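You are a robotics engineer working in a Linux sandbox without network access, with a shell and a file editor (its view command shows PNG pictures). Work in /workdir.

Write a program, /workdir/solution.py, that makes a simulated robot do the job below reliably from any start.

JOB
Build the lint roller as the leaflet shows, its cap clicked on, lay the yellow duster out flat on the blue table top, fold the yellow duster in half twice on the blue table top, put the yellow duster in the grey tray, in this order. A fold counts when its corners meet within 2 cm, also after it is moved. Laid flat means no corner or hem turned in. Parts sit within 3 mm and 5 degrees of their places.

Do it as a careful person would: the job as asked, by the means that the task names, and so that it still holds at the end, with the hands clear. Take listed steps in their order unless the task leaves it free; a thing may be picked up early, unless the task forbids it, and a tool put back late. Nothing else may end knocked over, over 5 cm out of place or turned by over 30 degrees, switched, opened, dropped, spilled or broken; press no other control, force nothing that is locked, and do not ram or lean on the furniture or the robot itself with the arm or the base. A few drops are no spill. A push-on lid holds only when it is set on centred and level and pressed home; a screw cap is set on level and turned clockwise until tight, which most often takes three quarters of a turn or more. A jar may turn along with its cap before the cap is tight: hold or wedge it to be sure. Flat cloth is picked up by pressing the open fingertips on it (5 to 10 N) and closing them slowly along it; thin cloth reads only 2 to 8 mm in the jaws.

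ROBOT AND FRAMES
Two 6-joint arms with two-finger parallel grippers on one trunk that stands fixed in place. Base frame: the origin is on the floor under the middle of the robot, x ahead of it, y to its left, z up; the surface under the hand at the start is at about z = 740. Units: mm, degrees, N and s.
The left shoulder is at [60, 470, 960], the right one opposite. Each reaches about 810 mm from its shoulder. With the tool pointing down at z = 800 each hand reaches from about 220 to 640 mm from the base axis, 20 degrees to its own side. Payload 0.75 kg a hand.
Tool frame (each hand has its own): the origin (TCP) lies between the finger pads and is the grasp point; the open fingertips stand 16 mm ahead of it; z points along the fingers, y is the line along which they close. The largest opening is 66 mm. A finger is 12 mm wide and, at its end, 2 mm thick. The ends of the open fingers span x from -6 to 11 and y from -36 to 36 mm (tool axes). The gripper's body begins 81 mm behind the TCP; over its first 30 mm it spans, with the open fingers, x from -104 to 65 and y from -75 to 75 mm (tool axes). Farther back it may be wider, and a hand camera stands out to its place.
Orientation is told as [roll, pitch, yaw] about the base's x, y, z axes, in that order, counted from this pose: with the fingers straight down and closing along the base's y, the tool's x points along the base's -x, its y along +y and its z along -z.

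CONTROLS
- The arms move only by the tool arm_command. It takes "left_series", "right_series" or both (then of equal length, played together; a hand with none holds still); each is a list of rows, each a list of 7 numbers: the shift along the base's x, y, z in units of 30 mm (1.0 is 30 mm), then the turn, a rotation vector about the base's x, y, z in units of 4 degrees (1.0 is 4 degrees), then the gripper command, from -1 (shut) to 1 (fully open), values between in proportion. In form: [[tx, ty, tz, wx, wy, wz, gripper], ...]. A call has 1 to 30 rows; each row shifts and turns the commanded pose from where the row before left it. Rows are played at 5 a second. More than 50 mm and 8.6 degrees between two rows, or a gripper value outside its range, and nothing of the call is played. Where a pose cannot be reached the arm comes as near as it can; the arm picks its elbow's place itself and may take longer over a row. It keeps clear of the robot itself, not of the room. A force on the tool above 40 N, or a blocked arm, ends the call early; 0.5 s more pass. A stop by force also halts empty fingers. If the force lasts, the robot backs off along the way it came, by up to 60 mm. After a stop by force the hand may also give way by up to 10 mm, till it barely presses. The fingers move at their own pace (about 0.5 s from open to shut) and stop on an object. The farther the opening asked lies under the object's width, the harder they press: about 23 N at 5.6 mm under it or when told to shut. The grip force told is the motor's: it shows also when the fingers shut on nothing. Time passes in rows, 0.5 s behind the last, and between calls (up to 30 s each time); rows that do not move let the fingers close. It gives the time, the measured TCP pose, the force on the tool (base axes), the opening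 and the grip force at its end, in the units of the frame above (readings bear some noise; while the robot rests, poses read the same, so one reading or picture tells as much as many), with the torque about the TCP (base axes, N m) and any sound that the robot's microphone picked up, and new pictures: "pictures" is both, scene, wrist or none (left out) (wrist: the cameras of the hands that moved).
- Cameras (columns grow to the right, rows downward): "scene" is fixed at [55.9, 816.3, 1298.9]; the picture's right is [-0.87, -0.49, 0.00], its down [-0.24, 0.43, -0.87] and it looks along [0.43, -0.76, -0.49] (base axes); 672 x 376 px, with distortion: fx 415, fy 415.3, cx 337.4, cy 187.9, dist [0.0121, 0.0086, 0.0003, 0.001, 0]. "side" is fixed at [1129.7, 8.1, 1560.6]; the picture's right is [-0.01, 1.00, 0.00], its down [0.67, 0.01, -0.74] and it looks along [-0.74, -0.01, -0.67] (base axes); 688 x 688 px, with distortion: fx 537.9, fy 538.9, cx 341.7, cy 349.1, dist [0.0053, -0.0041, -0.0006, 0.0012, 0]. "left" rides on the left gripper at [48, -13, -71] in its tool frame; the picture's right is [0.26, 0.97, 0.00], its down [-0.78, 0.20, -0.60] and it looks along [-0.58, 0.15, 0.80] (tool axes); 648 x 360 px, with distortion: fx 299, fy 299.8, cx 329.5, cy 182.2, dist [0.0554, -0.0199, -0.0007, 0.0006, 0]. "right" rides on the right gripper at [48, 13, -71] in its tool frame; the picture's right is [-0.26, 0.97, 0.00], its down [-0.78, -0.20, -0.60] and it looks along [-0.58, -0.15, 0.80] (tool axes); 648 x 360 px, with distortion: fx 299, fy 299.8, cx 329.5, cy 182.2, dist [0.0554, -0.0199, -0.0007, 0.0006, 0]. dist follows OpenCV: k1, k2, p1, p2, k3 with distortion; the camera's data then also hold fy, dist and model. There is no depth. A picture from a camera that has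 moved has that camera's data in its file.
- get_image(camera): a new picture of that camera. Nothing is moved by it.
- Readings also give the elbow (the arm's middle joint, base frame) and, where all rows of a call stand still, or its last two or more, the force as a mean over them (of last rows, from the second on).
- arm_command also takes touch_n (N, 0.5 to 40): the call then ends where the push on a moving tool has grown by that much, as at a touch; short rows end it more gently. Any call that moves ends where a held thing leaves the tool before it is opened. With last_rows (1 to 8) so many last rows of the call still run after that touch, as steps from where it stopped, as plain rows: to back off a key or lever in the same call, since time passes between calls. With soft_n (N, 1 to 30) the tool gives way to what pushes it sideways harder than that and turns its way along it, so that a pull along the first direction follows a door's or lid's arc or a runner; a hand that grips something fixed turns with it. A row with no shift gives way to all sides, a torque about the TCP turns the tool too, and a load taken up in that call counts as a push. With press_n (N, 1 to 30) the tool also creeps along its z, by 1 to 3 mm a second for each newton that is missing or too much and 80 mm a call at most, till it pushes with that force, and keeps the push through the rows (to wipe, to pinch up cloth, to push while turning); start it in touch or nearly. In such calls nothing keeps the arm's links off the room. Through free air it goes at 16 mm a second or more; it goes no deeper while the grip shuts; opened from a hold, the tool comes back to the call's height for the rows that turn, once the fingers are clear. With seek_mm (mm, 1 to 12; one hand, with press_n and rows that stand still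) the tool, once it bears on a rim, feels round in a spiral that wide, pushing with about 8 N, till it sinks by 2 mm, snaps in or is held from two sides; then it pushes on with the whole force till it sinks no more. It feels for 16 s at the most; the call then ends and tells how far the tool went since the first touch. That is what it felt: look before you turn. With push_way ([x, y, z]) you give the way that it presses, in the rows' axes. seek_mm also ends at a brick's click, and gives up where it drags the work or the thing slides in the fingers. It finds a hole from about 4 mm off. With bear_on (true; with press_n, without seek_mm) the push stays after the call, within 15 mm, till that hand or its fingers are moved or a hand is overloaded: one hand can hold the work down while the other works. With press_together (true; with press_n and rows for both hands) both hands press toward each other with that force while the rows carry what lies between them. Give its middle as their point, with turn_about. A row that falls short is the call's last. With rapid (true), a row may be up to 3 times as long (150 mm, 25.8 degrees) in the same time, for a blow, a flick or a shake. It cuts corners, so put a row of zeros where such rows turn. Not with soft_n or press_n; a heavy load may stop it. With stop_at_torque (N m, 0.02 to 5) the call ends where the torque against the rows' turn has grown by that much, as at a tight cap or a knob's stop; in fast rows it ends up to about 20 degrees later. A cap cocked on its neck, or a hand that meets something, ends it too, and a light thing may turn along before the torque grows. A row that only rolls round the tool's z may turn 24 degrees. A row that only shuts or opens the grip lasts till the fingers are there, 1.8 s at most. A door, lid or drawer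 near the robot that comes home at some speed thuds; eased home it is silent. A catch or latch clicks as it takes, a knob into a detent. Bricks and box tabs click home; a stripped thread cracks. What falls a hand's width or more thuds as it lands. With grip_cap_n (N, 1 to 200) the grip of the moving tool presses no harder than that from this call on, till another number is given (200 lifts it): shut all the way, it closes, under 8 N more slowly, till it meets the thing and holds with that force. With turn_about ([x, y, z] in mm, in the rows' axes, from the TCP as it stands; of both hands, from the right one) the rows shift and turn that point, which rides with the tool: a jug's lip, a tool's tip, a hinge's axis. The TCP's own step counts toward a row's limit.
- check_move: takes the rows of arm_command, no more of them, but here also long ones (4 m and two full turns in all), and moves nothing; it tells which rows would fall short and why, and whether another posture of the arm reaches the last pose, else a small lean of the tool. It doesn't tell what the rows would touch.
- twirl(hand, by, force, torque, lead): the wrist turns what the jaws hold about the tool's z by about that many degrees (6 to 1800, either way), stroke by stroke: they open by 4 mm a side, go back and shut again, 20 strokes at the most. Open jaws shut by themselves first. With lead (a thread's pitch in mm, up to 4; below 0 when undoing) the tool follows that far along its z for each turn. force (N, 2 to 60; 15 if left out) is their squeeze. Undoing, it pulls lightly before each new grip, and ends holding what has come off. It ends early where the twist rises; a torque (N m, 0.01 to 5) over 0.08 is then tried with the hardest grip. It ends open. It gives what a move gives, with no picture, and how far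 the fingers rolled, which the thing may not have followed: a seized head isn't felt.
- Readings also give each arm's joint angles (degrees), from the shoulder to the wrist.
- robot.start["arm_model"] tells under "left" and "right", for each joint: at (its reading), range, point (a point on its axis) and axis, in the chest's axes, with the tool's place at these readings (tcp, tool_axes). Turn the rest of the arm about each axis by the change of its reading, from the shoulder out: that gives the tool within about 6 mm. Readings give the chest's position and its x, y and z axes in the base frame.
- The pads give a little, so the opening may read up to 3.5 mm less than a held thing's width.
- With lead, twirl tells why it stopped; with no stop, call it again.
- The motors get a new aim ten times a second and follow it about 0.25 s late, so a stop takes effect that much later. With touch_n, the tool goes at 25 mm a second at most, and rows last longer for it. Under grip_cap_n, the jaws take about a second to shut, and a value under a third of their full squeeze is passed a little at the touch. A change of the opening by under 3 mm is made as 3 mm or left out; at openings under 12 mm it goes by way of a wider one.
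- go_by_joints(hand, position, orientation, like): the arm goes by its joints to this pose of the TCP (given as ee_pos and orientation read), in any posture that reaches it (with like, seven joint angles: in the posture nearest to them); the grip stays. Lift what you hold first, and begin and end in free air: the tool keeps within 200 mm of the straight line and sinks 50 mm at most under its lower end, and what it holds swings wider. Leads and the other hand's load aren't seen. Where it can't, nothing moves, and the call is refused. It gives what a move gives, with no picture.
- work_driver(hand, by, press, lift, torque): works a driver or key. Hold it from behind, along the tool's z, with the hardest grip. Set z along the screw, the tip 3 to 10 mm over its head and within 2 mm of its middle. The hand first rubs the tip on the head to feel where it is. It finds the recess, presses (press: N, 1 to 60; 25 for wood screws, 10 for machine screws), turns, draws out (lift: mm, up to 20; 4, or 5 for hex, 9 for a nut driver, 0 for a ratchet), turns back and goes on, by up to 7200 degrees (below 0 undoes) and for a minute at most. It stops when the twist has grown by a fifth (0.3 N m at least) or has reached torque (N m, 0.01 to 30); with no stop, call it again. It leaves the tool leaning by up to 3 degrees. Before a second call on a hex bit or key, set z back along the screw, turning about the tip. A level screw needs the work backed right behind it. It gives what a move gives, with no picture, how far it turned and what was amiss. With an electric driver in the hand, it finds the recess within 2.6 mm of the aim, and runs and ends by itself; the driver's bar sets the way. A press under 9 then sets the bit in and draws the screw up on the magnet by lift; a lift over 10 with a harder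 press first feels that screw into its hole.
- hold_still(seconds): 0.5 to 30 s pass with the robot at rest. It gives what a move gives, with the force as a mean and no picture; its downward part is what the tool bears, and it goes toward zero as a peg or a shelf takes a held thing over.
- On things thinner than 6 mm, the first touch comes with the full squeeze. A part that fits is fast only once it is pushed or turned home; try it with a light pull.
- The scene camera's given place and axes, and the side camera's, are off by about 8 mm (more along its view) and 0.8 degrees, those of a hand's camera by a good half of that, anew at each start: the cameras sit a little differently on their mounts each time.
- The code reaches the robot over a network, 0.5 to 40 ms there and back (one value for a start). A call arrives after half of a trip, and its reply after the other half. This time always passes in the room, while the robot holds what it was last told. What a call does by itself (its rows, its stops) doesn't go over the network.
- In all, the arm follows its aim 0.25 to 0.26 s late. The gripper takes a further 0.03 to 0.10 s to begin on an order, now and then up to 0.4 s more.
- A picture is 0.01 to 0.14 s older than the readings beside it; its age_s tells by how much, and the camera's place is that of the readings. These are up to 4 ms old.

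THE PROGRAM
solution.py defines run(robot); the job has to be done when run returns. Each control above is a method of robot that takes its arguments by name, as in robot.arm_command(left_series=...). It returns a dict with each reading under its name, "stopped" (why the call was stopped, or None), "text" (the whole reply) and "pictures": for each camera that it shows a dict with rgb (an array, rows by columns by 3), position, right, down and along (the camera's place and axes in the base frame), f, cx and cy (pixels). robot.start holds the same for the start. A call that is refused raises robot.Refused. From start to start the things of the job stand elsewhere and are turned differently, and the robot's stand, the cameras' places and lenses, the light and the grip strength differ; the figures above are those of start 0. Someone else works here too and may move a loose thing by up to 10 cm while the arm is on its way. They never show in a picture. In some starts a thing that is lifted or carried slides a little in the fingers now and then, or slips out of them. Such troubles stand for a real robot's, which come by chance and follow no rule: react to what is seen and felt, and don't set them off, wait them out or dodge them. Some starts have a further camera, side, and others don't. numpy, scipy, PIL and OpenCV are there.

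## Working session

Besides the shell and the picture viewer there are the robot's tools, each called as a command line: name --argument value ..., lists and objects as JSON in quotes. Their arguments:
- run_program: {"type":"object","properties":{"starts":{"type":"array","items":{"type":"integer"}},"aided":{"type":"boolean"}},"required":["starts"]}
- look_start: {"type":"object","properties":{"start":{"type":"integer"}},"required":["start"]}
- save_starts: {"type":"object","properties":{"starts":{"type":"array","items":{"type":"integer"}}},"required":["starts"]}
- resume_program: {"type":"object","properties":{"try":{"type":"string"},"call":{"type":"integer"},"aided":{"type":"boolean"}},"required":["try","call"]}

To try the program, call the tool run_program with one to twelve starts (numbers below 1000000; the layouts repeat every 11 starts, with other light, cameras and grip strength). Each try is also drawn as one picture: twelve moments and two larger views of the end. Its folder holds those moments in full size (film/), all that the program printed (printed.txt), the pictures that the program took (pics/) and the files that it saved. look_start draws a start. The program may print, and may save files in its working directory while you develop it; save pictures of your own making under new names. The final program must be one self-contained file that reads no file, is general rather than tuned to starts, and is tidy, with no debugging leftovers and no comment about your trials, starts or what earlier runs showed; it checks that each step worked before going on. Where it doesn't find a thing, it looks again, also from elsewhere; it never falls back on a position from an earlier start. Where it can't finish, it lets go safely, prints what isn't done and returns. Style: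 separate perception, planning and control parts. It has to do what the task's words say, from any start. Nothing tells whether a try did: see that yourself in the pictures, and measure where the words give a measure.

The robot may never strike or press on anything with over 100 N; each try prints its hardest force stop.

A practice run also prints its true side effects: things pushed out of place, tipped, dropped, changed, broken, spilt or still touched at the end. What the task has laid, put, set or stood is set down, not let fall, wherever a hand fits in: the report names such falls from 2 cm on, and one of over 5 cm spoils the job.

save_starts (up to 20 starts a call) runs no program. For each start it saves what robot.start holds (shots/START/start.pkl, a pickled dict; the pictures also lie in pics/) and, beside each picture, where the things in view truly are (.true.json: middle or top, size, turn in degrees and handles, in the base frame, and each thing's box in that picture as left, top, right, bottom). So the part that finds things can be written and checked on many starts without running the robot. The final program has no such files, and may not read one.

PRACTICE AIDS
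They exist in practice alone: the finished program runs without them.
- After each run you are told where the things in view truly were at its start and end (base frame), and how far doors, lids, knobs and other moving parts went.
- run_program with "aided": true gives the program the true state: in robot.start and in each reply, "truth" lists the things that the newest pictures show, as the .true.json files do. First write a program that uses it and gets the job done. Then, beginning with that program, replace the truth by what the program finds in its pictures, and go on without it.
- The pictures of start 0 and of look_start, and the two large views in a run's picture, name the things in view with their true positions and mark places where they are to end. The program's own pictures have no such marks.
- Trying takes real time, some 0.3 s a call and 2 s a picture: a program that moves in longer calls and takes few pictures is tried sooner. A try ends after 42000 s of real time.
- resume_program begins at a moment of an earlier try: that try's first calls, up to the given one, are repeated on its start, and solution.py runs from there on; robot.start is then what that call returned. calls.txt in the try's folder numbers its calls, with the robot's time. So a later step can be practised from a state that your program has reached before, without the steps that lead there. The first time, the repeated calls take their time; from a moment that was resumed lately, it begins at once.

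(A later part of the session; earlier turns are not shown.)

```bash
cd /workdir; ls runs/071_start58 | head -30; cat dev/o.sh; for r in 066 068 069 070 071; do echo "== $r"; dev/o.sh $r 'overhangs|gathered|pressed|shut |landed|=FOLD|LOST' | cut -c1-250; done
```

```text
calls.txt
film
film.png
log.pkl
out.txt
pics
printed.txt
sil_710_over.png
solution.py
#!/bin/sh
# last N runs, lines matching pattern
for r in $(ls -d /workdir/runs/* | tail -${1:-1}); do echo "== $(basename $r) $(grep -h '^VARIANT=' $r/solution.py)"; grep -E "${2:-.}" $r/out.txt | grep -vE '^(left|right)' | sed -E 's/ t=[0-9]+ rt=[0-9]+//; s/np.float64//g; s/array//g; s/^\[[0-9]+\] //' | cut -c1-${3:-200}; done
== 066
== 023_start45 
LOST [0.0, 2.5]
== 023_start46 
LOST [2.9, 0.0]
== 023_start47 
== 023_start48 
== 023_start49 
== 023_start50 
== 023_start51 
== 024_start41 VARIANT='shake'
== 025_start41 VARIANT='drag'
== 026_start41 VARIANT='ramp'
== 027_start41 VARIANT=('fast',180,[(-60,-25),(-80,-60),(-40,-45)])
== 028_start41 VARIANT=['ramp','quick',((-205,185),[(-90,-20),(-100,-70),(-40,-45)]),((-130,200),[(75,0),(0,0),(-110,-25),(-100,-90),(-30,-40)])]
== 029_start41 VARIANT=('edge',0,18,55)
== 030_start41 VARIANT=('edge',-90,8,75)
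== 031_start41 VARIANT=0
== 032_start41 VARIANT=(0,'one',30)
== 033_start41 VARIANT=(30,'two',30)
== 034_start41 VARIANT=(0,90,30)
== 035_start41 VARIANT=(0,-90,36)
== 036_start52 
  shut left 2.0 [151. 154.] [44.5 40.5] want -3.5 w 3.6
  shut right -2.0 [ 99. 123.] [41.5 45.5] want 3.5 w 3.1
  shut left -12.0 [149. 150.] [31.5 55.5] want -3.5 w 2.5
  shut right -1.75 [102. 116.] [42.  45.5] want 3.5 w 2.2
  shut left -16.25 [128. 152.] [22.  54.5] want -3.5 w 2.5
  shut right -4.0 [ 95. 107.] [36. 44.] want 3.5 w 2.5
  shut left None [3. 3.] [52.5 21. ] want -3.5 w 2.2
  shut right -9.75 [99. 34.] [28.  47.5] want 3.5 w 1.4
  shut left -1.75 [191. 237.] [41.  44.5] want -3.5 w 2.5
  shut right 3.0 [ 85. 113.] [47. 41.] want 3.5 w 2.5
  shut left 4.0 [ 90. 109.] [49.5 41.5] want 0.0 w 3.1
  shut right -1.0 [29. 28.] [46. 48.] want 0.0 w 2.8
  shut left -7.25 [35. 64.] [32.  46.5] want 0.0 w 8.7
  shut right -1.75 [146. 144.] [46.  49.5] want 0.0 w 2.2
  shut left -6.5 [ 87. 111.] [35.5 48.5] want 0.0 w 9.5
  shut right 15.0 [162. 123.] [51. 21.] want 0.0 w 3.1
  shut left -13.75 [104. 124.] [30.5 58. ] want 0.0 w 2.5
  shut right None [69. -1.] [60.5 44. ] want 0.0 w 3.9
== 036_start53 
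== 036_start54 
  shut left -1.75 [61. 60.] [40.5 44. ] want -3.5 w 3.1
  shut right 2.5 [155. 166.] [47. 42.] want 3.5 w 4.0
  shut left 0.75 [148.  75.] [45.5 44. ] want 0.0 w 4.0
  shut right -0.75 [114. 108.] [54.  55.5] want 0.0 w 3.2
== 036_start55 
  shut left 2.5 [174. 161.] [44.5 39.5] want -3.5 w 2.3
  shut right -1.0 [147. 157.] [44. 46.] want 3.5 w 2.3
  shut left 0.0 [197. 178.] [42.5 42.5] want -3.5 w 2.9
  shut right 6.0 [143. 153.] [45. 33.] want 3.5 w 2.9
  shut left -5.25 [230. 173.] [28.5 39. ] want -3.5 w 2.9
  shut left 2.25 [146. 151.] [45.  40.5] want -3.5 w 2.2
  shut right -2.25 [151. 149.] [41.  45.5] want 3.5 w 2.3
  shut left 2.25 [151. 166.] [44.5 40. ] want -3.5 w 2.2
  shut right -2.25 [150. 152.] [41.  45.5] want 3.5 w 2.3
  shut left 3.25 [154. 149.] [45.5 39. ] want -3.5 w 2.3
  shut right 4.0 [146. 133.] [41. 33.] want 3.5 w 2.3
  shut left 4.0 [265. 186.] [46.5 38.5] want -3.5 w 2.6
== 036_start56 
== 036_start57 
== 036_start58 
  shut left -1.5 [153. 189.] [41. 44.] want -3.5 w 3.0
  shut right 2.25 [154. 154.] [45.  40.5] want 3.5 w 2.6
  shut left 3.5 [103.  99.] [48.5 41.5] want 0.0 w 2.6
  shut right -1.5 [112.  99.] [44. 47.] want 0.0 w 2.6
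  shut left -0.75 [105.  97.] [42.5 44. ] want 0.0 w 4.3
  shut right -1.75 [114. 178.] [45.  48.5] want 0.0 w 2.3
  shut right 7.75 [135.  66.] [36.  20.5] want 0.0 w 4.6
  shut right None [120.   2.] [31.5 40. ] want 0.0 w 3.6
== 036_start59 
== 036_start60 
== 036_start61 
== 036_start62 
== 036_start63 
  shut left -1.5 [167. 175.] [40.5 43.5] want -3.5 w 2.4
  shut right 3.0 [154. 152.] [46. 40.] want 3.5 w 2.2
  shut left 2.5 [164. 131.] [45.5 40.5] want 0.0 w 2.1
  shut right 1.0 [233. 168.] [42.5 40.5] want 0.0 w 3.2
  shut left None [  1. 146.] [51.  40.5] want 0.0 w 2.9
  shut left None [  1. 173.] [43.  41.5] want 0.0 w 3.0
  shut left None [  1. 148.] [48.5 30. ] want 0.0 w 3.5
== 037_start58 VARIANT=dict(margin=14,flap=(34,34),open=44,tilt=(2,5),short=12)
shut left [259.  123.3 743.3] w 0.0
shut right [ 256.1 -211.   748.3] w 0.0
== 038_start58 VARIANT=dict(flap=(34,34),open=44,tilt=(3,3))
shut left [395.2  97.9 741.9] w 2.0
shut right [ 561.4 -192.   741.1] w 3.0
== 039_start58 VARIANT={}
shut left [285.7 -49.9 746.7] 2.0
shut right [ 291.5 -162.9  745.3] 2.3
landed [[486, -59, 772], [510, -5, 743], [523, -19, 742], [485, -52, 757]] open 0.26 top 772.0 
== 040_start58 VARIANT={}
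shut [ 415.7 -204.7] 2.6
landed [[507, -7, 748], [490, -68, 774], [494, -65, 749], [496, -6, 742]] open 0.26 top 776.0 
== 041_start58 VARIANT=dict(trials=[(17,-38)])
== 042_start58 VARIANT=[((290,-45),2,(-10,0)),((290,-45),8,(0,12)),((285,-35),3,(10,-10)),((590,-45),3,(10,0)),((590,-40),3,(0,-12))]
pressed 2 [291.7 -48.8 743.6] [[263, -25, 748], [613, -13, 743], [623, -27, 743], [267, -30, 741]] open 0.49 top 761.0 
pressed 8 [292.7 -49.6 743.2] [[255, -23, 747], [607, -10, 743], [617, -24, 743], [260, -29, 741]] open 0.5 top 761.0 
pressed 3 [286.  -39.1 743.2] [[254, -8, 746], [605, -11, 743], [615, -25, 743], [259, -15, 742]] open 0.5 top 761.0 
== 043_start58 VARIANT=dict()
shut left [331.4 -47.5 744.9] 2.0
shut right [454.2 -42.7 744.8] 3.6
== 044_start58 VARIANT=dict()
shut [391.2 -51.4 742.4] 6.9 0.1
== 045_start58 VARIANT=dict()
== 046_start58 VARIANT=dict(shut=0)
shut [393.8 -51.3 742.2] 0.0 21.2
== 047_start58 VARIANT=dict(shut=0)
shut [390.9 -45.4 743.5] 4.0 9.2
== 048_start58 VARIANT=dict()
shut [391.8 -44.8 742.2] 3.3 23.1
== 049_start58 VARIANT=dict()
  shut [2.6, 2.6] [([399.6, 115.6, 742.7]), ([ 394.8, -219.7,  748. ])]
  shut [2.3, 2.6] [([392.8, -19. , 746.8]), ([ 386.1, -158.4,  747.5])]
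== 050_start58 VARIANT=dict(MARGINS=dict(left=34,right=14))
  shut [3.3, 2.0] [([393.7, -37.5, 747. ]), ([ 391.1, -157.8,  748.6])]
== 051_start58 VARIANT=dict(MARGINS=dict(left=28,right=28),FACE='right',LEAN=dict(left=0,right=26),PINCH_OPENING=52.0)
  shut [2.6, 8.9] [([388.4, -28.6, 744. ]), ([ 385.5, -149.8,  745.7])]
== 052_start58 VARIANT=[([(442,55),(442,-160)],[(8,44,12),(14,44,12),(24,44,12)]),([(425,40),(425,-145)],[(24,36,12),(8,36,12)])]
== 053_start58 VARIANT=[((22,45),14,44,12,0),((22,52),14,44,12,0),((35,45),14,54,16,0),((22,40),8,36,12,0)]
== 054_start58 VARIANT=[(389,(-30,-148),12,44),(389,(-32,-148),12,44)]
== 055_start58 VARIANT=[((32,36),14,42,9),((32,36),14,42,9),((32,36),18,38,12)]
shut [2.6, 3.3] [[36, 0], [-14, 7], [-5, 4], [38, -3]]
shut [2.6, 3.6] [[30, 1], [-7, 2], [-10, 3], [16, -8]]
shut [2.6, 3.6] [[6, -8], [-9, -2], [-8, -1], [8, -9]]
== 056_start58 VARIANT={}
pressed [[215, 0, 745], [565, -4, 743], [574, -14, 743], [219, -6, 741]] open 0.5 top 760.0 
  gathered [3.6, 5.9] [([387.1, -33.9, 746.4]), ([ 386.3, -147.1,  744.3])]
  shut [3.0, 3.3] [([385.2, -31.7, 756.4]), ([ 383.1, -148.1,  757.8])]
shut [[242, 13, 745], [539, -14, 743], [555, -27, 743], [237, -2, 741]] open 0.44 top 775.0 
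== 057_start58 VARIANT=[(0,32,14,44,'plain'),(-45,32,14,44,'drop'),(45,32,14,60,'plain')]
 shut 2.0 [29, -31, -16, 26] [391.2 -33.8 742.8] [-2.7 -3.3 15.1]
 shut 8.2 [24, -2, -1, 26] [343.9 -18.9 742.7] [ 0.6  1.2 17.2]
 shut 8.9 [18, -36, -29, 20] [425.  -19.9 742.6] [ 3.8  4.5 16.6]
== 058_start58 VARIANT={}
shut [5.9, 3.3] [[6, 4], [-3, 2], [-1, 2], [4, 2]]
== 059_start58 VARIANT={}
pressed [[214, -1, 745], [564, -3, 743], [573, -13, 743], [219, -7, 741]] open 0.49 top 760.0 
 shut [7.3, 3.0] [[24, -5], [-33, 1], [-31, 2], [23, -6]]
  shut [4.0, 3.0] [([379.6, -31.1, 748. ]), ([ 382.1, -147.4,  746.8])]
shut [[235, -6, 744], [529, -3, 743], [542, -14, 743], [239, -13, 741]] open 0.43 top 774.0 
== 060_start58 VARIANT={}
== 061_start58 VARIANT=('059_start58',[dict(tilt=45),dict(),dict(tilt=25),dict(way=0,xe=480),dict(way=0,xe=480,tilt=40),dict(tilt=45,dspan=8),dict(steps=[(-215,200),(-210,165),(-120,152),(-60,100),(0,20)]),dict(pace=45)])
== 062_start58 VARIANT=dict(slack=9,stretch=0)
pressed [[215, 0, 745], [564, -3, 743], [573, -13, 743], [219, -7, 741]] open 0.49 top 759.0 
 shut [3.6, 3.0] [[24, -8], [-34, 2], [-28, 0], [24, -8]]
  shut [3.6, 3.0] [([383.8, -36.2, 744.9]), ([ 384.9, -144.7,  748.3])]
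shut [[239, -7, 743], [530, -1, 743], [545, -13, 743], [243, -15, 741]] open 0.42 top 775.0 
== 063_start58 VARIANT=dict(slack=9,stretch=0,mode='drop',ml=24)
pressed [[215, 0, 744], [565, -3, 743], [574, -14, 743], [219, -6, 741]] open 0.49 top 760.0 
  shut [4.0, 8.2] [([382.5, -23.6, 751.6]), ([ 387.7, -145.2,  748. ])]
shut [[244, 3, 745], [529, 5, 743], [548, -9, 743], [244, -7, 741]] open 0.42 top 774.0 
== 064_start58 VARIANT={}
= landed moved-tips [[3, 4, 11], [3, 2, 8]] far [[459, -21, 747], [467, -34, 743]] [2.0, 10.9] [[423.0, -24.0, 756.0], [422.0, -145.0, 756.0]]
== 065_start58 VARIANT=('064_start58',[dict(over=-10),dict(over=10),dict()],dict(open=30,fwd=16,fwd2=10))
= landed moved-tips [[4, 4, 11], [4, 3, 8]] far [[442, -16, 742], [455, -29, 741]] ahead [18.  0.] [[430.0, -23.0, 755.0], [431.0, -144.0, 755.0]]
= landed moved-tips [[3, 5, 10], [3, 3, 7]] far [[452, -18, 741], [461, -33, 741]] ahead [ 9. -3.] [[448.0, -23.0, 752.0], [450.0, -147.0, 755.0]]
= landed moved-tips [[3, 4, 10], [3, 3, 7]] far [[455, -23, 740], [463, -38, 741]] ahead [16. -3.] [[443.0, -27.0, 747.0], [448.0, -152.0, 754.0]]
== 066_start58 VARIANT=dict()
= landed moved-tips [[3, 5, 11], [3, 3, 8]] far [[444, -15, 745], [454, -28, 744]] ahead [17. 11.] [[432.0, -33.0, 764.0], [430.0, -172.0, 761.0]] [2.0, 10.9]
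== 067_start58 VARIANT=dict()
pressed [[578, 126, 746], [571, -223, 743], [224, -223, 741], [230, 133, 741]] open 0.98 top 749.0 
  gathered [2.3, 2.0] [([396.7, 115. , 742.4]), ([ 383.5, -218.2,  741.3])]
  shut [2.3, 2.0] [([391.1, 116.3, 746.9]), ([ 380.4, -219.2,  750.7])]
shut [[555, 130, 746], [555, -221, 743], [248, -234, 741], [237, 123, 741]] open 0.89 top 762.0 
=FOLD1 [[280, 28, 746], [632, 33, 743], [652, -4, 743], [294, 15, 741]] open 0.52 top 764.0 
== 068_start58 VARIANT=dict()
  overhangs {'left': ([33.9, 12.6]), 'right': ([34.2, 14.3])} span 330
pressed [277.3 113.7 742. ] [[582, 126, 746], [574, -223, 743], [262, -227, 741], [268, 132, 741]] open 0.9 top 756.0 
  gathered [2.3, 2.6] [([292. , 124.5, 742. ]), ([ 278.5, -220.4,  741.2])]
shut [293.4 128.3 750.4] [[584, 126, 745], [574, -223, 743], [287, -220, 754], [295, 132, 766]] open 0.85 top 767.0 
== 069_start58 VARIANT=dict()
  overhangs {'left': ([33.5, 13.5]), 'right': ([33.5, 11.9])} span 332
pressed [278.5 113.1 741.5] [[582, 126, 746], [574, -223, 743], [261, -228, 741], [269, 131, 741]] open 0.9 top 755.0 
  gathered [1.7, 1.7] [([295. , 115.1, 741.8]), ([ 276. , -218.7,  741.4])]
shut [301.3 124.2 748.2] [[586, 126, 745], [574, -223, 743], [286, -220, 768], [303, 125, 765]] open 0.86 top 768.0 
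== 070_start58 VARIANT=dict()
  overhangs {'left': ([34.2, 14.5]), 'right': ([36. , 16.8])} span 325
pressed [277.8 112.9 741.9] [[582, 126, 745], [574, -223, 743], [261, -226, 741], [268, 133, 741]] open 0.9 top 756.0 
  gathered [2.3, 2.6] [([287.9, 117.5, 742.1]), ([ 281. , -222. ,  741.2])]
shut [289.2 117.  751. ] [[582, 126, 745], [574, -223, 743], [287, -228, 756], [291, 128, 765]] open 0.85 top 774.0 
landed [420.6 108.4 760.5] [ 403.5 -215.7  759.5] [420.9 108.3] [ 402.9 -216.3] [[461, 123, 746], [455, -221, 742], [409, -220, 759], [422, 119, 774]] open 0.47 top 783.0 
=FOLD1 [[461, 123, 744], [453, -225, 743], [435, -225, 747], [419, 125, 753]] open 0.47 top 758.0 
  overhangs {'left': ([33.1, 12. ]), 'right': ([31.1, 17.2])} span 322
pressed [449.8 106.1 742.5] [[462, 122, 742], [453, -224, 741], [435, -224, 743], [419, 123, 747]] open 0.47 top 757.0 
  gathered [8.6, 8.6] [([433.5, 108.2, 744.4]), ([ 418.1, -217. ,  741.8])]
shut [434.2 108.7 749.1] [[437, 121, 744], [426, -221, 756], [424, -227, 758], [421, 125, 745]] open 0.42 top 773.0 
== 071_start58 VARIANT=dict(steps='1')
  overhangs {'left': ([20.8, 13.7]), 'right': ([17.7, 13.8])} span 326
pressed [276.7 112.4 741.7] [[582, 126, 746], [574, -223, 743], [276, -225, 741], [280, 131, 743]] open 0.87 top 760.0 
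  gathered [3.6, 0.0] [([293.3, 114.1, 742.6]), ([ 273.9, -223.4,  741.2])]
shut [295.6 111.8 750.3] [[588, 126, 745], [573, -223, 743], [241, -204, 741], [298, 123, 759]] open 0.88 top 759.0 
LOST [1.0, 0.0]
== 068
== 023_start43 
== 023_start44 
== 023_start45 
LOST [0.0, 2.5]
== 023_start46 
LOST [2.9, 0.0]
== 023_start47 
== 023_start48 
== 023_start49 
== 023_start50 
== 023_start51 
== 024_start41 VARIANT='shake'
== 025_start41 VARIANT='drag'
== 026_start41 VARIANT='ramp'
== 027_start41 VARIANT=('fast',180,[(-60,-25),(-80,-60),(-40,-45)])
== 028_start41 VARIANT=['ramp','quick',((-205,185),[(-90,-20),(-100,-70),(-40,-45)]),((-130,200),[(75,0),(0,0),(-110,-25),(-100,-90),(-30,-40)])]
== 029_start41 VARIANT=('edge',0,18,55)
== 030_start41 VARIANT=('edge',-90,8,75)
== 031_start41 VARIANT=0
== 032_start41 VARIANT=(0,'one',30)
== 033_start41 VARIANT=(30,'two',30)
== 034_start41 VARIANT=(0,90,30)
== 035_start41 VARIANT=(0,-90,36)
== 036_start52 
  shut left 2.0 [151. 154.] [44.5 40.5] want -3.5 w 3.6
  shut right -2.0 [ 99. 123.] [41.5 45.5] want 3.5 w 3.1
  shut left -12.0 [149. 150.] [31.5 55.5] want -3.5 w 2.5
  shut right -1.75 [102. 116.] [42.  45.5] want 3.5 w 2.2
  shut left -16.25 [128. 152.] [22.  54.5] want -3.5 w 2.5
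  shut right -4.0 [ 95. 107.] [36. 44.] want 3.5 w 2.5
  shut left None [3. 3.] [52.5 21. ] want -3.5 w 2.2
  shut right -9.75 [99. 34.] [28.  47.5] want 3.5 w 1.4
  shut left -1.75 [191. 237.] [41.  44.5] want -3.5 w 2.5
  shut right 3.0 [ 85. 113.] [47. 41.] want 3.5 w 2.5
  shut left 4.0 [ 90. 109.] [49.5 41.5] want 0.0 w 3.1
  shut right -1.0 [29. 28.] [46. 48.] want 0.0 w 2.8
  shut left -7.25 [35. 64.] [32.  46.5] want 0.0 w 8.7
  shut right -1.75 [146. 144.] [46.  49.5] want 0.0 w 2.2
  shut left -6.5 [ 87. 111.] [35.5 48.5] want 0.0 w 9.5
  shut right 15.0 [162. 123.] [51. 21.] want 0.0 w 3.1
  shut left -13.75 [104. 124.] [30.5 58. ] want 0.0 w 2.5
  shut right None [69. -1.] [60.5 44. ] want 0.0 w 3.9
== 036_start53 
== 036_start54 
  shut left -1.75 [61. 60.] [40.5 44. ] want -3.5 w 3.1
  shut right 2.5 [155. 166.] [47. 42.] want 3.5 w 4.0
  shut left 0.75 [148.  75.] [45.5 44. ] want 0.0 w 4.0
  shut right -0.75 [114. 108.] [54.  55.5] want 0.0 w 3.2
== 036_start55 
  shut left 2.5 [174. 161.] [44.5 39.5] want -3.5 w 2.3
  shut right -1.0 [147. 157.] [44. 46.] want 3.5 w 2.3
  shut left 0.0 [197. 178.] [42.5 42.5] want -3.5 w 2.9
  shut right 6.0 [143. 153.] [45. 33.] want 3.5 w 2.9
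  shut left -5.25 [230. 173.] [28.5 39. ] want -3.5 w 2.9
  shut left 2.25 [146. 151.] [45.  40.5] want -3.5 w 2.2
  shut right -2.25 [151. 149.] [41.  45.5] want 3.5 w 2.3
  shut left 2.25 [151. 166.] [44.5 40. ] want -3.5 w 2.2
  shut right -2.25 [150. 152.] [41.  45.5] want 3.5 w 2.3
  shut left 3.25 [154. 149.] [45.5 39. ] want -3.5 w 2.3
  shut right 4.0 [146. 133.] [41. 33.] want 3.5 w 2.3
< truncated lines 269-768 >
... 8]] far [[444, -15, 745], [454, -28, 744]] ahead [17. 11.] [[432.0, -33.0, 764.0], [430.0, -172.0, 761.0]] [2.0, 10.9]
== 067_start58 VARIANT=dict()
pressed [[578, 126, 746], [571, -223, 743], [224, -223, 741], [230, 133, 741]] open 0.98 top 749.0 
  gathered [2.3, 2.0] [([396.7, 115. , 742.4]), ([ 383.5, -218.2,  741.3])]
  shut [2.3, 2.0] [([391.1, 116.3, 746.9]), ([ 380.4, -219.2,  750.7])]
shut [[555, 130, 746], [555, -221, 743], [248, -234, 741], [237, 123, 741]] open 0.89 top 762.0 
=FOLD1 [[280, 28, 746], [632, 33, 743], [652, -4, 743], [294, 15, 741]] open 0.52 top 764.0 
== 068_start58 VARIANT=dict()
  overhangs {'left': ([33.9, 12.6]), 'right': ([34.2, 14.3])} span 330
pressed [277.3 113.7 742. ] [[582, 126, 746], [574, -223, 743], [262, -227, 741], [268, 132, 741]] open 0.9 top 756.0 
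  gathered [2.3, 2.6] [([292. , 124.5, 742. ]), ([ 278.5, -220.4,  741.2])]
shut [293.4 128.3 750.4] [[584, 126, 745], [574, -223, 743], [287, -220, 754], [295, 132, 766]] open 0.85 top 767.0 
== 069_start58 VARIANT=dict()
  overhangs {'left': ([33.5, 13.5]), 'right': ([33.5, 11.9])} span 332
pressed [278.5 113.1 741.5] [[582, 126, 746], [574, -223, 743], [261, -228, 741], [269, 131, 741]] open 0.9 top 755.0 
  gathered [1.7, 1.7] [([295. , 115.1, 741.8]), ([ 276. , -218.7,  741.4])]
shut [301.3 124.2 748.2] [[586, 126, 745], [574, -223, 743], [286, -220, 768], [303, 125, 765]] open 0.86 top 768.0 
== 070_start58 VARIANT=dict()
  overhangs {'left': ([34.2, 14.5]), 'right': ([36. , 16.8])} span 325
pressed [277.8 112.9 741.9] [[582, 126, 745], [574, -223, 743], [261, -226, 741], [268, 133, 741]] open 0.9 top 756.0 
  gathered [2.3, 2.6] [([287.9, 117.5, 742.1]), ([ 281. , -222. ,  741.2])]
shut [289.2 117.  751. ] [[582, 126, 745], [574, -223, 743], [287, -228, 756], [291, 128, 765]] open 0.85 top 774.0 
landed [420.6 108.4 760.5] [ 403.5 -215.7  759.5] [420.9 108.3] [ 402.9 -216.3] [[461, 123, 746], [455, -221, 742], [409, -220, 759], [422, 119, 774]] open 0.47 top 783.0 
=FOLD1 [[461, 123, 744], [453, -225, 743], [435, -225, 747], [419, 125, 753]] open 0.47 top 758.0 
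  overhangs {'left': ([33.1, 12. ]), 'right': ([31.1, 17.2])} span 322
pressed [449.8 106.1 742.5] [[462, 122, 742], [453, -224, 741], [435, -224, 743], [419, 123, 747]] open 0.47 top 757.0 
  gathered [8.6, 8.6] [([433.5, 108.2, 744.4]), ([ 418.1, -217. ,  741.8])]
shut [434.2 108.7 749.1] [[437, 121, 744], [426, -221, 756], [424, -227, 758], [421, 125, 745]] open 0.42 top 773.0 
== 071_start58 VARIANT=dict(steps='1')
  overhangs {'left': ([20.8, 13.7]), 'right': ([17.7, 13.8])} span 326
pressed [276.7 112.4 741.7] [[582, 126, 746], [574, -223, 743], [276, -225, 741], [280, 131, 743]] open 0.87 top 760.0 
  gathered [3.6, 0.0] [([293.3, 114.1, 742.6]), ([ 273.9, -223.4,  741.2])]
shut [295.6 111.8 750.3] [[588, 126, 745], [573, -223, 743], [241, -204, 741], [298, 123, 759]] open 0.88 top 759.0 
LOST [1.0, 0.0]
== 071
== 023_start40 
== 023_start41 
== 023_start42 
== 023_start43 
== 023_start44 
== 023_start45 
LOST [0.0, 2.5]
== 023_start46 
LOST [2.9, 0.0]
== 023_start47 
== 023_start48 
== 023_start49 
== 023_start50 
== 023_start51 
== 024_start41 VARIANT='shake'
== 025_start41 VARIANT='drag'
== 026_start41 VARIANT='ramp'
== 027_start41 VARIANT=('fast',180,[(-60,-25),(-80,-60),(-40,-45)])
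== 028_start41 VARIANT=['ramp','quick',((-205,185),[(-90,-20),(-100,-70),(-40,-45)]),((-130,200),[(75,0),(0,0),(-110,-25),(-100,-90),(-30,-40)])]
== 029_start41 VARIANT=('edge',0,18,55)
== 030_start41 VARIANT=('edge',-90,8,75)
== 031_start41 VARIANT=0
== 032_start41 VARIANT=(0,'one',30)
== 033_start41 VARIANT=(30,'two',30)
== 034_start41 VARIANT=(0,90,30)
== 035_start41 VARIANT=(0,-90,36)
== 036_start52 
  shut left 2.0 [151. 154.] [44.5 40.5] want -3.5 w 3.6
  shut right -2.0 [ 99. 123.] [41.5 45.5] want 3.5 w 3.1
  shut left -12.0 [149. 150.] [31.5 55.5] want -3.5 w 2.5
  shut right -1.75 [102. 116.] [42.  45.5] want 3.5 w 2.2
  shut left -16.25 [128. 152.] [22.  54.5] want -3.5 w 2.5
  shut right -4.0 [ 95. 107.] [36. 44.] want 3.5 w 2.5
  shut left None [3. 3.] [52.5 21. ] want -3.5 w 2.2
  shut right -9.75 [99. 34.] [28.  47.5] want 3.5 w 1.4
  shut left -1.75 [191. 237.] [41.  44.5] want -3.5 w 2.5
  shut right 3.0 [ 85. 113.] [47. 41.] want 3.5 w 2.5
  shut left 4.0 [ 90. 109.] [49.5 41.5] want 0.0 w 3.1
  shut right -1.0 [29. 28.] [46. 48.] want 0.0 w 2.8
  shut left -7.25 [35. 64.] [32.  46.5] want 0.0 w 8.7
  shut right -1.75 [146. 144.] [46.  49.5] want 0.0 w 2.2
  shut left -6.5 [ 87. 111.] [35.5 48.5] want 0.0 w 9.5
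  shut right 15.0 [162. 123.] [51. 21.] want 0.0 w 3.1
  shut left -13.75 [104. 124.] [30.5 58. ] want 0.0 w 2.5
  shut right None [69. -1.] [60.5 44. ] want 0.0 w 3.9
== 036_start53 
== 036_start54 
  shut left -1.75 [61. 60.] [40.5 44. ] want -3.5 w 3.1
  shut right 2.5 [155. 166.] [47. 42.] want 3.5 w 4.0
  shut left 0.75 [148.  75.] [45.5 44. ] want 0.0 w 4.0
  shut right -0.75 [114. 108.] [54.  55.5] want 0.0 w 3.2
== 036_start55 
  shut left 2.5 [174. 161.] [44.5 39.5] want -3.5 w 2.3
  shut right -1.0 [147. 157.] [44. 46.] want 3.5 w 2.3
  shut left 0.0 [197. 178.] [42.5 42.5] want -3.5 w 2.9
  shut right 6.0 [143. 153.] [45. 33.] want 3.5 w 2.9
  shut left -5.25 [230. 173.] [28.5 39. ] want -3.5 w 2.9
  shut left 2.25 [146. 151.] [45.  40.5] want -3.5 w 2.2
  shut right -2.25 [151. 149.] [41.  45.5] want 3.5 w 2.3
  shut left 2.25 [151. 166.] [44.5 40. ] want -3.5 w 2.2
  shut right -2.25 [150. 152.] [41.  45.5] want 3.5 w 2.3
  shut left 3.25 [154. 149.] [45.5 39. ] want -3.5 w 2.3
  shut right 4.0 [146. 133.] [41. 33.] want 3.5 w 2.3
  shut left 4.0 [265. 186.] [46.5 38.5] want -3.5 w 2.6
== 036_start56 
== 036_start57 
== 036_start58 
  shut left -1.5 [153. 189.] [41. 44.] want -3.5 w 3.0
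  shut right 2.25 [154. 154.] [45.  40.5] want 3.5 w 2.6
  shut left 3.5 [103.  99.] [48.5 41.5] want 0.0 w 2.6
  shut right -1.5 [112.  99.] [44. 47.] want 0.0 w 2.6
  shut left -0.75 [105.  97.] [42.5 44. ] want 0.0 w 4.3
  shut right -1.75 [114. 178.] [45.  48.5] want 0.0 w 2.3
  shut right 7.75 [135.  66.] [36.  20.5] want 0.0 w 4.6
  shut right None [120.   2.] [31.5 40. ] want 0.0 w 3.6
== 036_start59 
== 036_start60 
== 036_start61 
== 036_start62 
== 036_start63 
  shut left -1.5 [167. 175.] [40.5 43.5] want -3.5 w 2.4
  shut right 3.0 [154. 152.] [46. 40.] want 3.5 w 2.2
  shut left 2.5 [164. 131.] [45.5 40.5] want 0.0 w 2.1
  shut right 1.0 [233. 168.] [42.5 40.5] want 0.0 w 3.2
  shut left None [  1. 146.] [51.  40.5] want 0.0 w 2.9
  shut left None [  1. 173.] [43.  41.5] want 0.0 w 3.0
  shut left None [  1. 148.] [48.5 30. ] want 0.0 w 3.5
== 037_start58 VARIANT=dict(margin=14,flap=(34,34),open=44,tilt=(2,5),short=12)
shut left [259.  123.3 743.3] w 0.0
shut right [ 256.1 -211.   748.3] w 0.0
== 038_start58 VARIANT=dict(flap=(34,34),open=44,tilt=(3,3))
shut left [395.2  97.9 741.9] w 2.0
shut right [ 561.4 -192.   741.1] w 3.0
== 039_start58 VARIANT={}
shut left [285.7 -49.9 746.7] 2.0
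shut right [ 291.5 -162.9  745.3] 2.3
landed [[486, -59, 772], [510, -5, 743], [523, -19, 742], [485, -52, 757]] open 0.26 top 772.0 
== 040_start58 VARIANT={}
shut [ 415.7 -204.7] 2.6
landed [[507, -7, 748], [490, -68, 774], [494, -65, 749], [496, -6, 742]] open 0.26 top 776.0 
== 041_start58 VARIANT=dict(trials=[(17,-38)])
== 042_start58 VARIANT=[((290,-45),2,(-10,0)),((290,-45),8,(0,12)),((285,-35),3,(10,-10)),((590,-45),3,(10,0)),((590,-40),3,(0,-12))]
pressed 2 [291.7 -48.8 743.6] [[263, -25, 748], [613, -13, 743], [623, -27, 743], [267, -30, 741]] open 0.49 top 761.0 
pressed 8 [292.7 -49.6 743.2] [[255, -23, 747], [607, -10, 743], [617, -24, 743], [260, -29, 741]] open 0.5 top 761.0 
pressed 3 [286.  -39.1 743.2] [[254, -8, 746], [605, -11, 743], [615, -25, 743], [259, -15, 742]] open 0.5 top 761.0 
== 043_start58 VARIANT=dict()
shut left [331.4 -47.5 744.9] 2.0
shut right [454.2 -42.7 744.8] 3.6
== 044_start58 VARIANT=dict()
shut [391.2 -51.4 742.4] 6.9 0.1
== 045_start58 VARIANT=dict()
== 046_start58 VARIANT=dict(shut=0)
shut [393.8 -51.3 742.2] 0.0 21.2
== 047_start58 VARIANT=dict(shut=0)
shut [390.9 -45.4 743.5] 4.0 9.2
== 048_start58 VARIANT=dict()
shut [391.8 -44.8 742.2] 3.3 23.1
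== 049_start58 VARIANT=dict()
  shut [2.6, 2.6] [([399.6, 115.6, 742.7]), ([ 394.8, -219.7,  748. ])]
  shut [2.3, 2.6] [([392.8, -19. , 746.8]), ([ 386.1, -158.4,  747.5])]
== 050_start58 VARIANT=dict(MARGINS=dict(left=34,right=14))
  shut [3.3, 2.0] [([393.7, -37.5, 747. ]), ([ 391.1, -157.8,  748.6])]
== 051_start58 VARIANT=dict(MARGINS=dict(left=28,right=28),FACE='right',LEAN=dict(left=0,right=26),PINCH_OPENING=52.0)
  shut [2.6, 8.9] [([388.4, -28.6, 744. ]), ([ 385.5, -149.8,  745.7])]
== 052_start58 VARIANT=[([(442,55),(442,-160)],[(8,44,12),(14,44,12),(24,44,12)]),([(425,40),(425,-145)],[(24,36,12),(8,36,12)])]
== 053_start58 VARIANT=[((22,45),14,44,12,0),((22,52),14,44,12,0),((35,45),14,54,16,0),((22,40),8,36,12,0)]
== 054_start58 VARIANT=[(389,(-30,-148),12,44),(389,(-32,-148),12,44)]
== 055_start58 VARIANT=[((32,36),14,42,9),((32,36),14,42,9),((32,36),18,38,12)]
shut [2.6, 3.3] [[36, 0], [-14, 7], [-5, 4], [38, -3]]
shut [2.6, 3.6] [[30, 1], [-7, 2], [-10, 3], [16, -8]]
shut [2.6, 3.6] [[6, -8], [-9, -2], [-8, -1], [8, -9]]
== 056_start58 VARIANT={}
pressed [[215, 0, 745], [565, -4, 743], [574, -14, 743], [219, -6, 741]] open 0.5 top 760.0 
  gathered [3.6, 5.9] [([387.1, -33.9, 746.4]), ([ 386.3, -147.1,  744.3])]
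  shut [3.0, 3.3] [([385.2, -31.7, 756.4]), ([ 383.1, -148.1,  757.8])]
shut [[242, 13, 745], [539, -14, 743], [555, -27, 743], [237, -2, 741]] open 0.44 top 775.0 
== 057_start58 VARIANT=[(0,32,14,44,'plain'),(-45,32,14,44,'drop'),(45,32,14,60,'plain')]
 shut 2.0 [29, -31, -16, 26] [391.2 -33.8 742.8] [-2.7 -3.3 15.1]
 shut 8.2 [24, -2, -1, 26] [343.9 -18.9 742.7] [ 0.6  1.2 17.2]
 shut 8.9 [18, -36, -29, 20] [425.  -19.9 742.6] [ 3.8  4.5 16.6]
== 058_start58 VARIANT={}
shut [5.9, 3.3] [[6, 4], [-3, 2], [-1, 2], [4, 2]]
== 059_start58 VARIANT={}
pressed [[214, -1, 745], [564, -3, 743], [573, -13, 743], [219, -7, 741]] open 0.49 top 760.0 
 shut [7.3, 3.0] [[24, -5], [-33, 1], [-31, 2], [23, -6]]
  shut [4.0, 3.0] [([379.6, -31.1, 748. ]), ([ 382.1, -147.4,  746.8])]
shut [[235, -6, 744], [529, -3, 743], [542, -14, 743], [239, -13, 741]] open 0.43 top 774.0 
== 060_start58 VARIANT={}
== 061_start58 VARIANT=('059_start58',[dict(tilt=45),dict(),dict(tilt=25),dict(way=0,xe=480),dict(way=0,xe=480,tilt=40),dict(tilt=45,dspan=8),dict(steps=[(-215,200),(-210,165),(-120,152),(-60,100),(0,20)]),dict(pace=45)])
== 062_start58 VARIANT=dict(slack=9,stretch=0)
pressed [[215, 0, 745], [564, -3, 743], [573, -13, 743], [219, -7, 741]] open 0.49 top 759.0 
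 shut [3.6, 3.0] [[24, -8], [-34, 2], [-28, 0], [24, -8]]
  shut [3.6, 3.0] [([383.8, -36.2, 744.9]), ([ 384.9, -144.7,  748.3])]
shut [[239, -7, 743], [530, -1, 743], [545, -13, 743], [243, -15, 741]] open 0.42 top 775.0 
== 063_start58 VARIANT=dict(slack=9,stretch=0,mode='drop',ml=24)
pressed [[215, 0, 744], [565, -3, 743], [574, -14, 743], [219, -6, 741]] open 0.49 top 760.0 
  shut [4.0, 8.2] [([382.5, -23.6, 751.6]), ([ 387.7, -145.2,  748. ])]
shut [[244, 3, 745], [529, 5, 743], [548, -9, 743], [244, -7, 741]] open 0.42 top 774.0 
== 064_start58 VARIANT={}
= landed moved-tips [[3, 4, 11], [3, 2, 8]] far [[459, -21, 747], [467, -34, 743]] [2.0, 10.9] [[423.0, -24.0, 756.0], [422.0, -145.0, 756.0]]
== 065_start58 VARIANT=('064_start58',[dict(over=-10),dict(over=10),dict()],dict(open=30,fwd=16,fwd2=10))
= landed moved-tips [[4, 4, 11], [4, 3, 8]] far [[442, -16, 742], [455, -29, 741]] ahead [18.  0.] [[430.0, -23.0, 755.0], [431.0, -144.0, 755.0]]
= landed moved-tips [[3, 5, 10], [3, 3, 7]] far [[452, -18, 741], [461, -33, 741]] ahead [ 9. -3.] [[448.0, -23.0, 752.0], [450.0, -147.0, 755.0]]
= landed moved-tips [[3, 4, 10], [3, 3, 7]] far [[455, -23, 740], [463, -38, 741]] ahead [16. -3.] [[443.0, -27.0, 747.0], [448.0, -152.0, 754.0]]
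== 066_start58 VARIANT=dict()
= landed moved-tips [[3, 5, 11], [3, 3, 8]] far [[444, -15, 745], [454, -28, 744]] ahead [17. 11.] [[432.0, -33.0, 764.0], [430.0, -172.0, 761.0]] [2.0, 10.9]
== 067_start58 VARIANT=dict()
pressed [[578, 126, 746], [571, -223, 743], [224, -223, 741], [230, 133, 741]] open 0.98 top 749.0 
  gathered [2.3, 2.0] [([396.7, 115. , 742.4]), ([ 383.5, -218.2,  741.3])]
  shut [2.3, 2.0] [([391.1, 116.3, 746.9]), ([ 380.4, -219.2,  750.7])]
shut [[555, 130, 746], [555, -221, 743], [248, -234, 741], [237, 123, 741]] open 0.89 top 762.0 
=FOLD1 [[280, 28, 746], [632, 33, 743], [652, -4, 743], [294, 15, 741]] open 0.52 top 764.0 
== 068_start58 VARIANT=dict()
  overhangs {'left': ([33.9, 12.6]), 'right': ([34.2, 14.3])} span 330
pressed [277.3 113.7 742. ] [[582, 126, 746], [574, -223, 743], [262, -227, 741], [268, 132, 741]] open 0.9 top 756.0 
  gathered [2.3, 2.6] [([292. , 124.5, 742. ]), ([ 278.5, -220.4,  741.2])]
shut [293.4 128.3 750.4] [[584, 126, 745], [574, -223, 743], [287, -220, 754], [295, 132, 766]] open 0.85 top 767.0 
== 069_start58 VARIANT=dict()
  overhangs {'left': ([33.5, 13.5]), 'right': ([33.5, 11.9])} span 332
pressed [278.5 113.1 741.5] [[582, 126, 746], [574, -223, 743], [261, -228, 741], [269, 131, 741]] open 0.9 top 755.0 
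  gathered [1.7, 1.7] [([295. , 115.1, 741.8]), ([ 276. , -218.7,  741.4])]
shut [301.3 124.2 748.2] [[586, 126, 745], [574, -223, 743], [286, -220, 768], [303, 125, 765]] open 0.86 top 768.0 
== 070_start58 VARIANT=dict()
  overhangs {'left': ([34.2, 14.5]), 'right': ([36. , 16.8])} span 325
pressed [277.8 112.9 741.9] [[582, 126, 745], [574, -223, 743], [261, -226, 741], [268, 133, 741]] open 0.9 top 756.0 
  gathered [2.3, 2.6] [([287.9, 117.5, 742.1]), ([ 281. , -222. ,  741.2])]
shut [289.2 117.  751. ] [[582, 126, 745], [574, -223, 743], [287, -228, 756], [291, 128, 765]] open 0.85 top 774.0 
landed [420.6 108.4 760.5] [ 403.5 -215.7  759.5] [420.9 108.3] [ 402.9 -216.3] [[461, 123, 746], [455, -221, 742], [409, -220, 759], [422, 119, 774]] open 0.47 top 783.0 
=FOLD1 [[461, 123, 744], [453, -225, 743], [435, -225, 747], [419, 125, 753]] open 0.47 top 758.0 
  overhangs {'left': ([33.1, 12. ]), 'right': ([31.1, 17.2])} span 322
pressed [449.8 106.1 742.5] [[462, 122, 742], [453, -224, 741], [435, -224, 743], [419, 123, 747]] open 0.47 top 757.0 
  gathered [8.6, 8.6] [([433.5, 108.2, 744.4]), ([ 418.1, -217. ,  741.8])]
shut [434.2 108.7 749.1] [[437, 121, 744], [426, -221, 756], [424, -227, 758], [421, 125, 745]] open 0.42 top 773.0 
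== 071_start58 VARIANT=dict(steps='1')
  overhangs {'left': ([20.8, 13.7]), 'right': ([17.7, 13.8])} span 326
pressed [276.7 112.4 741.7] [[582, 126, 746], [574, -223, 743], [276, -225, 741], [280, 131, 743]] open 0.87 top 760.0 
  gathered [3.6, 0.0] [([293.3, 114.1, 742.6]), ([ 273.9, -223.4,  741.2])]
shut [295.6 111.8 750.3] [[588, 126, 745], [573, -223, 743], [241, -204, 741], [298, 123, 759]] open 0.88 top 759.0 
LOST [1.0, 0.0]
```

```bash
cd /workdir; ls runs/069_start58/pics runs/071_start58/pics | tr '\n' ' '; cat dev/full.py
```

```text
runs/069_start58/pics: 762_side.json 762_side.png 763_side.json 763_side.png 765_right.json 765_right.png 767_right.json 767_right.png 769_right.json 769_right.png 770_side.json 770_side.png 772_left.json 772_left.png 774_right.json 774_right.png 782_side.json 782_side.png 792_left.json 792_left.png 793_right.json 793_right.png 794_side.json 794_side.png 798_left.json 798_left.png 799_right.json 799_right.png 800_side.json 800_side.png  runs/071_start58/pics: 762_side.json 762_side.png 763_side.json 763_side.png 765_right.json 765_right.png 767_right.json 767_right.png 769_right.json 769_right.png 770_side.json 770_side.png 772_left.json 772_left.png 774_right.json 774_right.png 784_side.json 784_side.png 797_left.json 797_left.png 798_right.json 798_right.png 799_side.json 799_side.png 806_left.json 806_left.png 807_right.json 807_right.png 808_side.json 808_side.png import sys,glob; sys.path.insert(0,'/workdir/dev')
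from v import *
run=sys.argv[3] if len(sys.argv)>3 else sorted(glob.glob('/workdir/runs/*'))[-1].split('/')[-1]
log=logof(run); want=sys.argv[1].split(','); cols=int(sys.argv[2]); ims=[]; lab=[]
for k in ('left','right','side','scene'):
    for i,c,p in pics(log,k):
        name=f'{log[i]["n"]}{c[0] if c!="scene" else "c"}'
        if name in want and name not in lab:
            im=np.asarray(p['rgb']); im=(255*(im[::-1,::-1]/255.)**0.7).astype(np.uint8) if c in('left','right') else im[150:450,80:620] if c=='side' else im
            ims.append(im); lab.append(name)
w=1540//cols; mont(ims,cols=cols,labels=lab,size=(w,w*5//9))
```

```bash
cd /workdir; python3 dev/full.py 792l,793r,798l,799r 2 069_start58
```

```text
Traceback (most recent call last):
  File "/workdir/dev/full.py", line 4, in <module>
    log=logof(run); want=sys.argv[1].split(','); cols=int(sys.argv[2]); ims=[]; lab=[]
  File "/workdir/dev/v.py", line 7, in logof
    log=pickle.load(open(glob.glob(f'/workdir/runs/{run}*/log.pkl')[0],'rb'))
                         ~~~~~~~~~~~~~~~~~~~~~~~~~~~~~~~~~~~~~~~~~~^^^
IndexError: list index out of range
```

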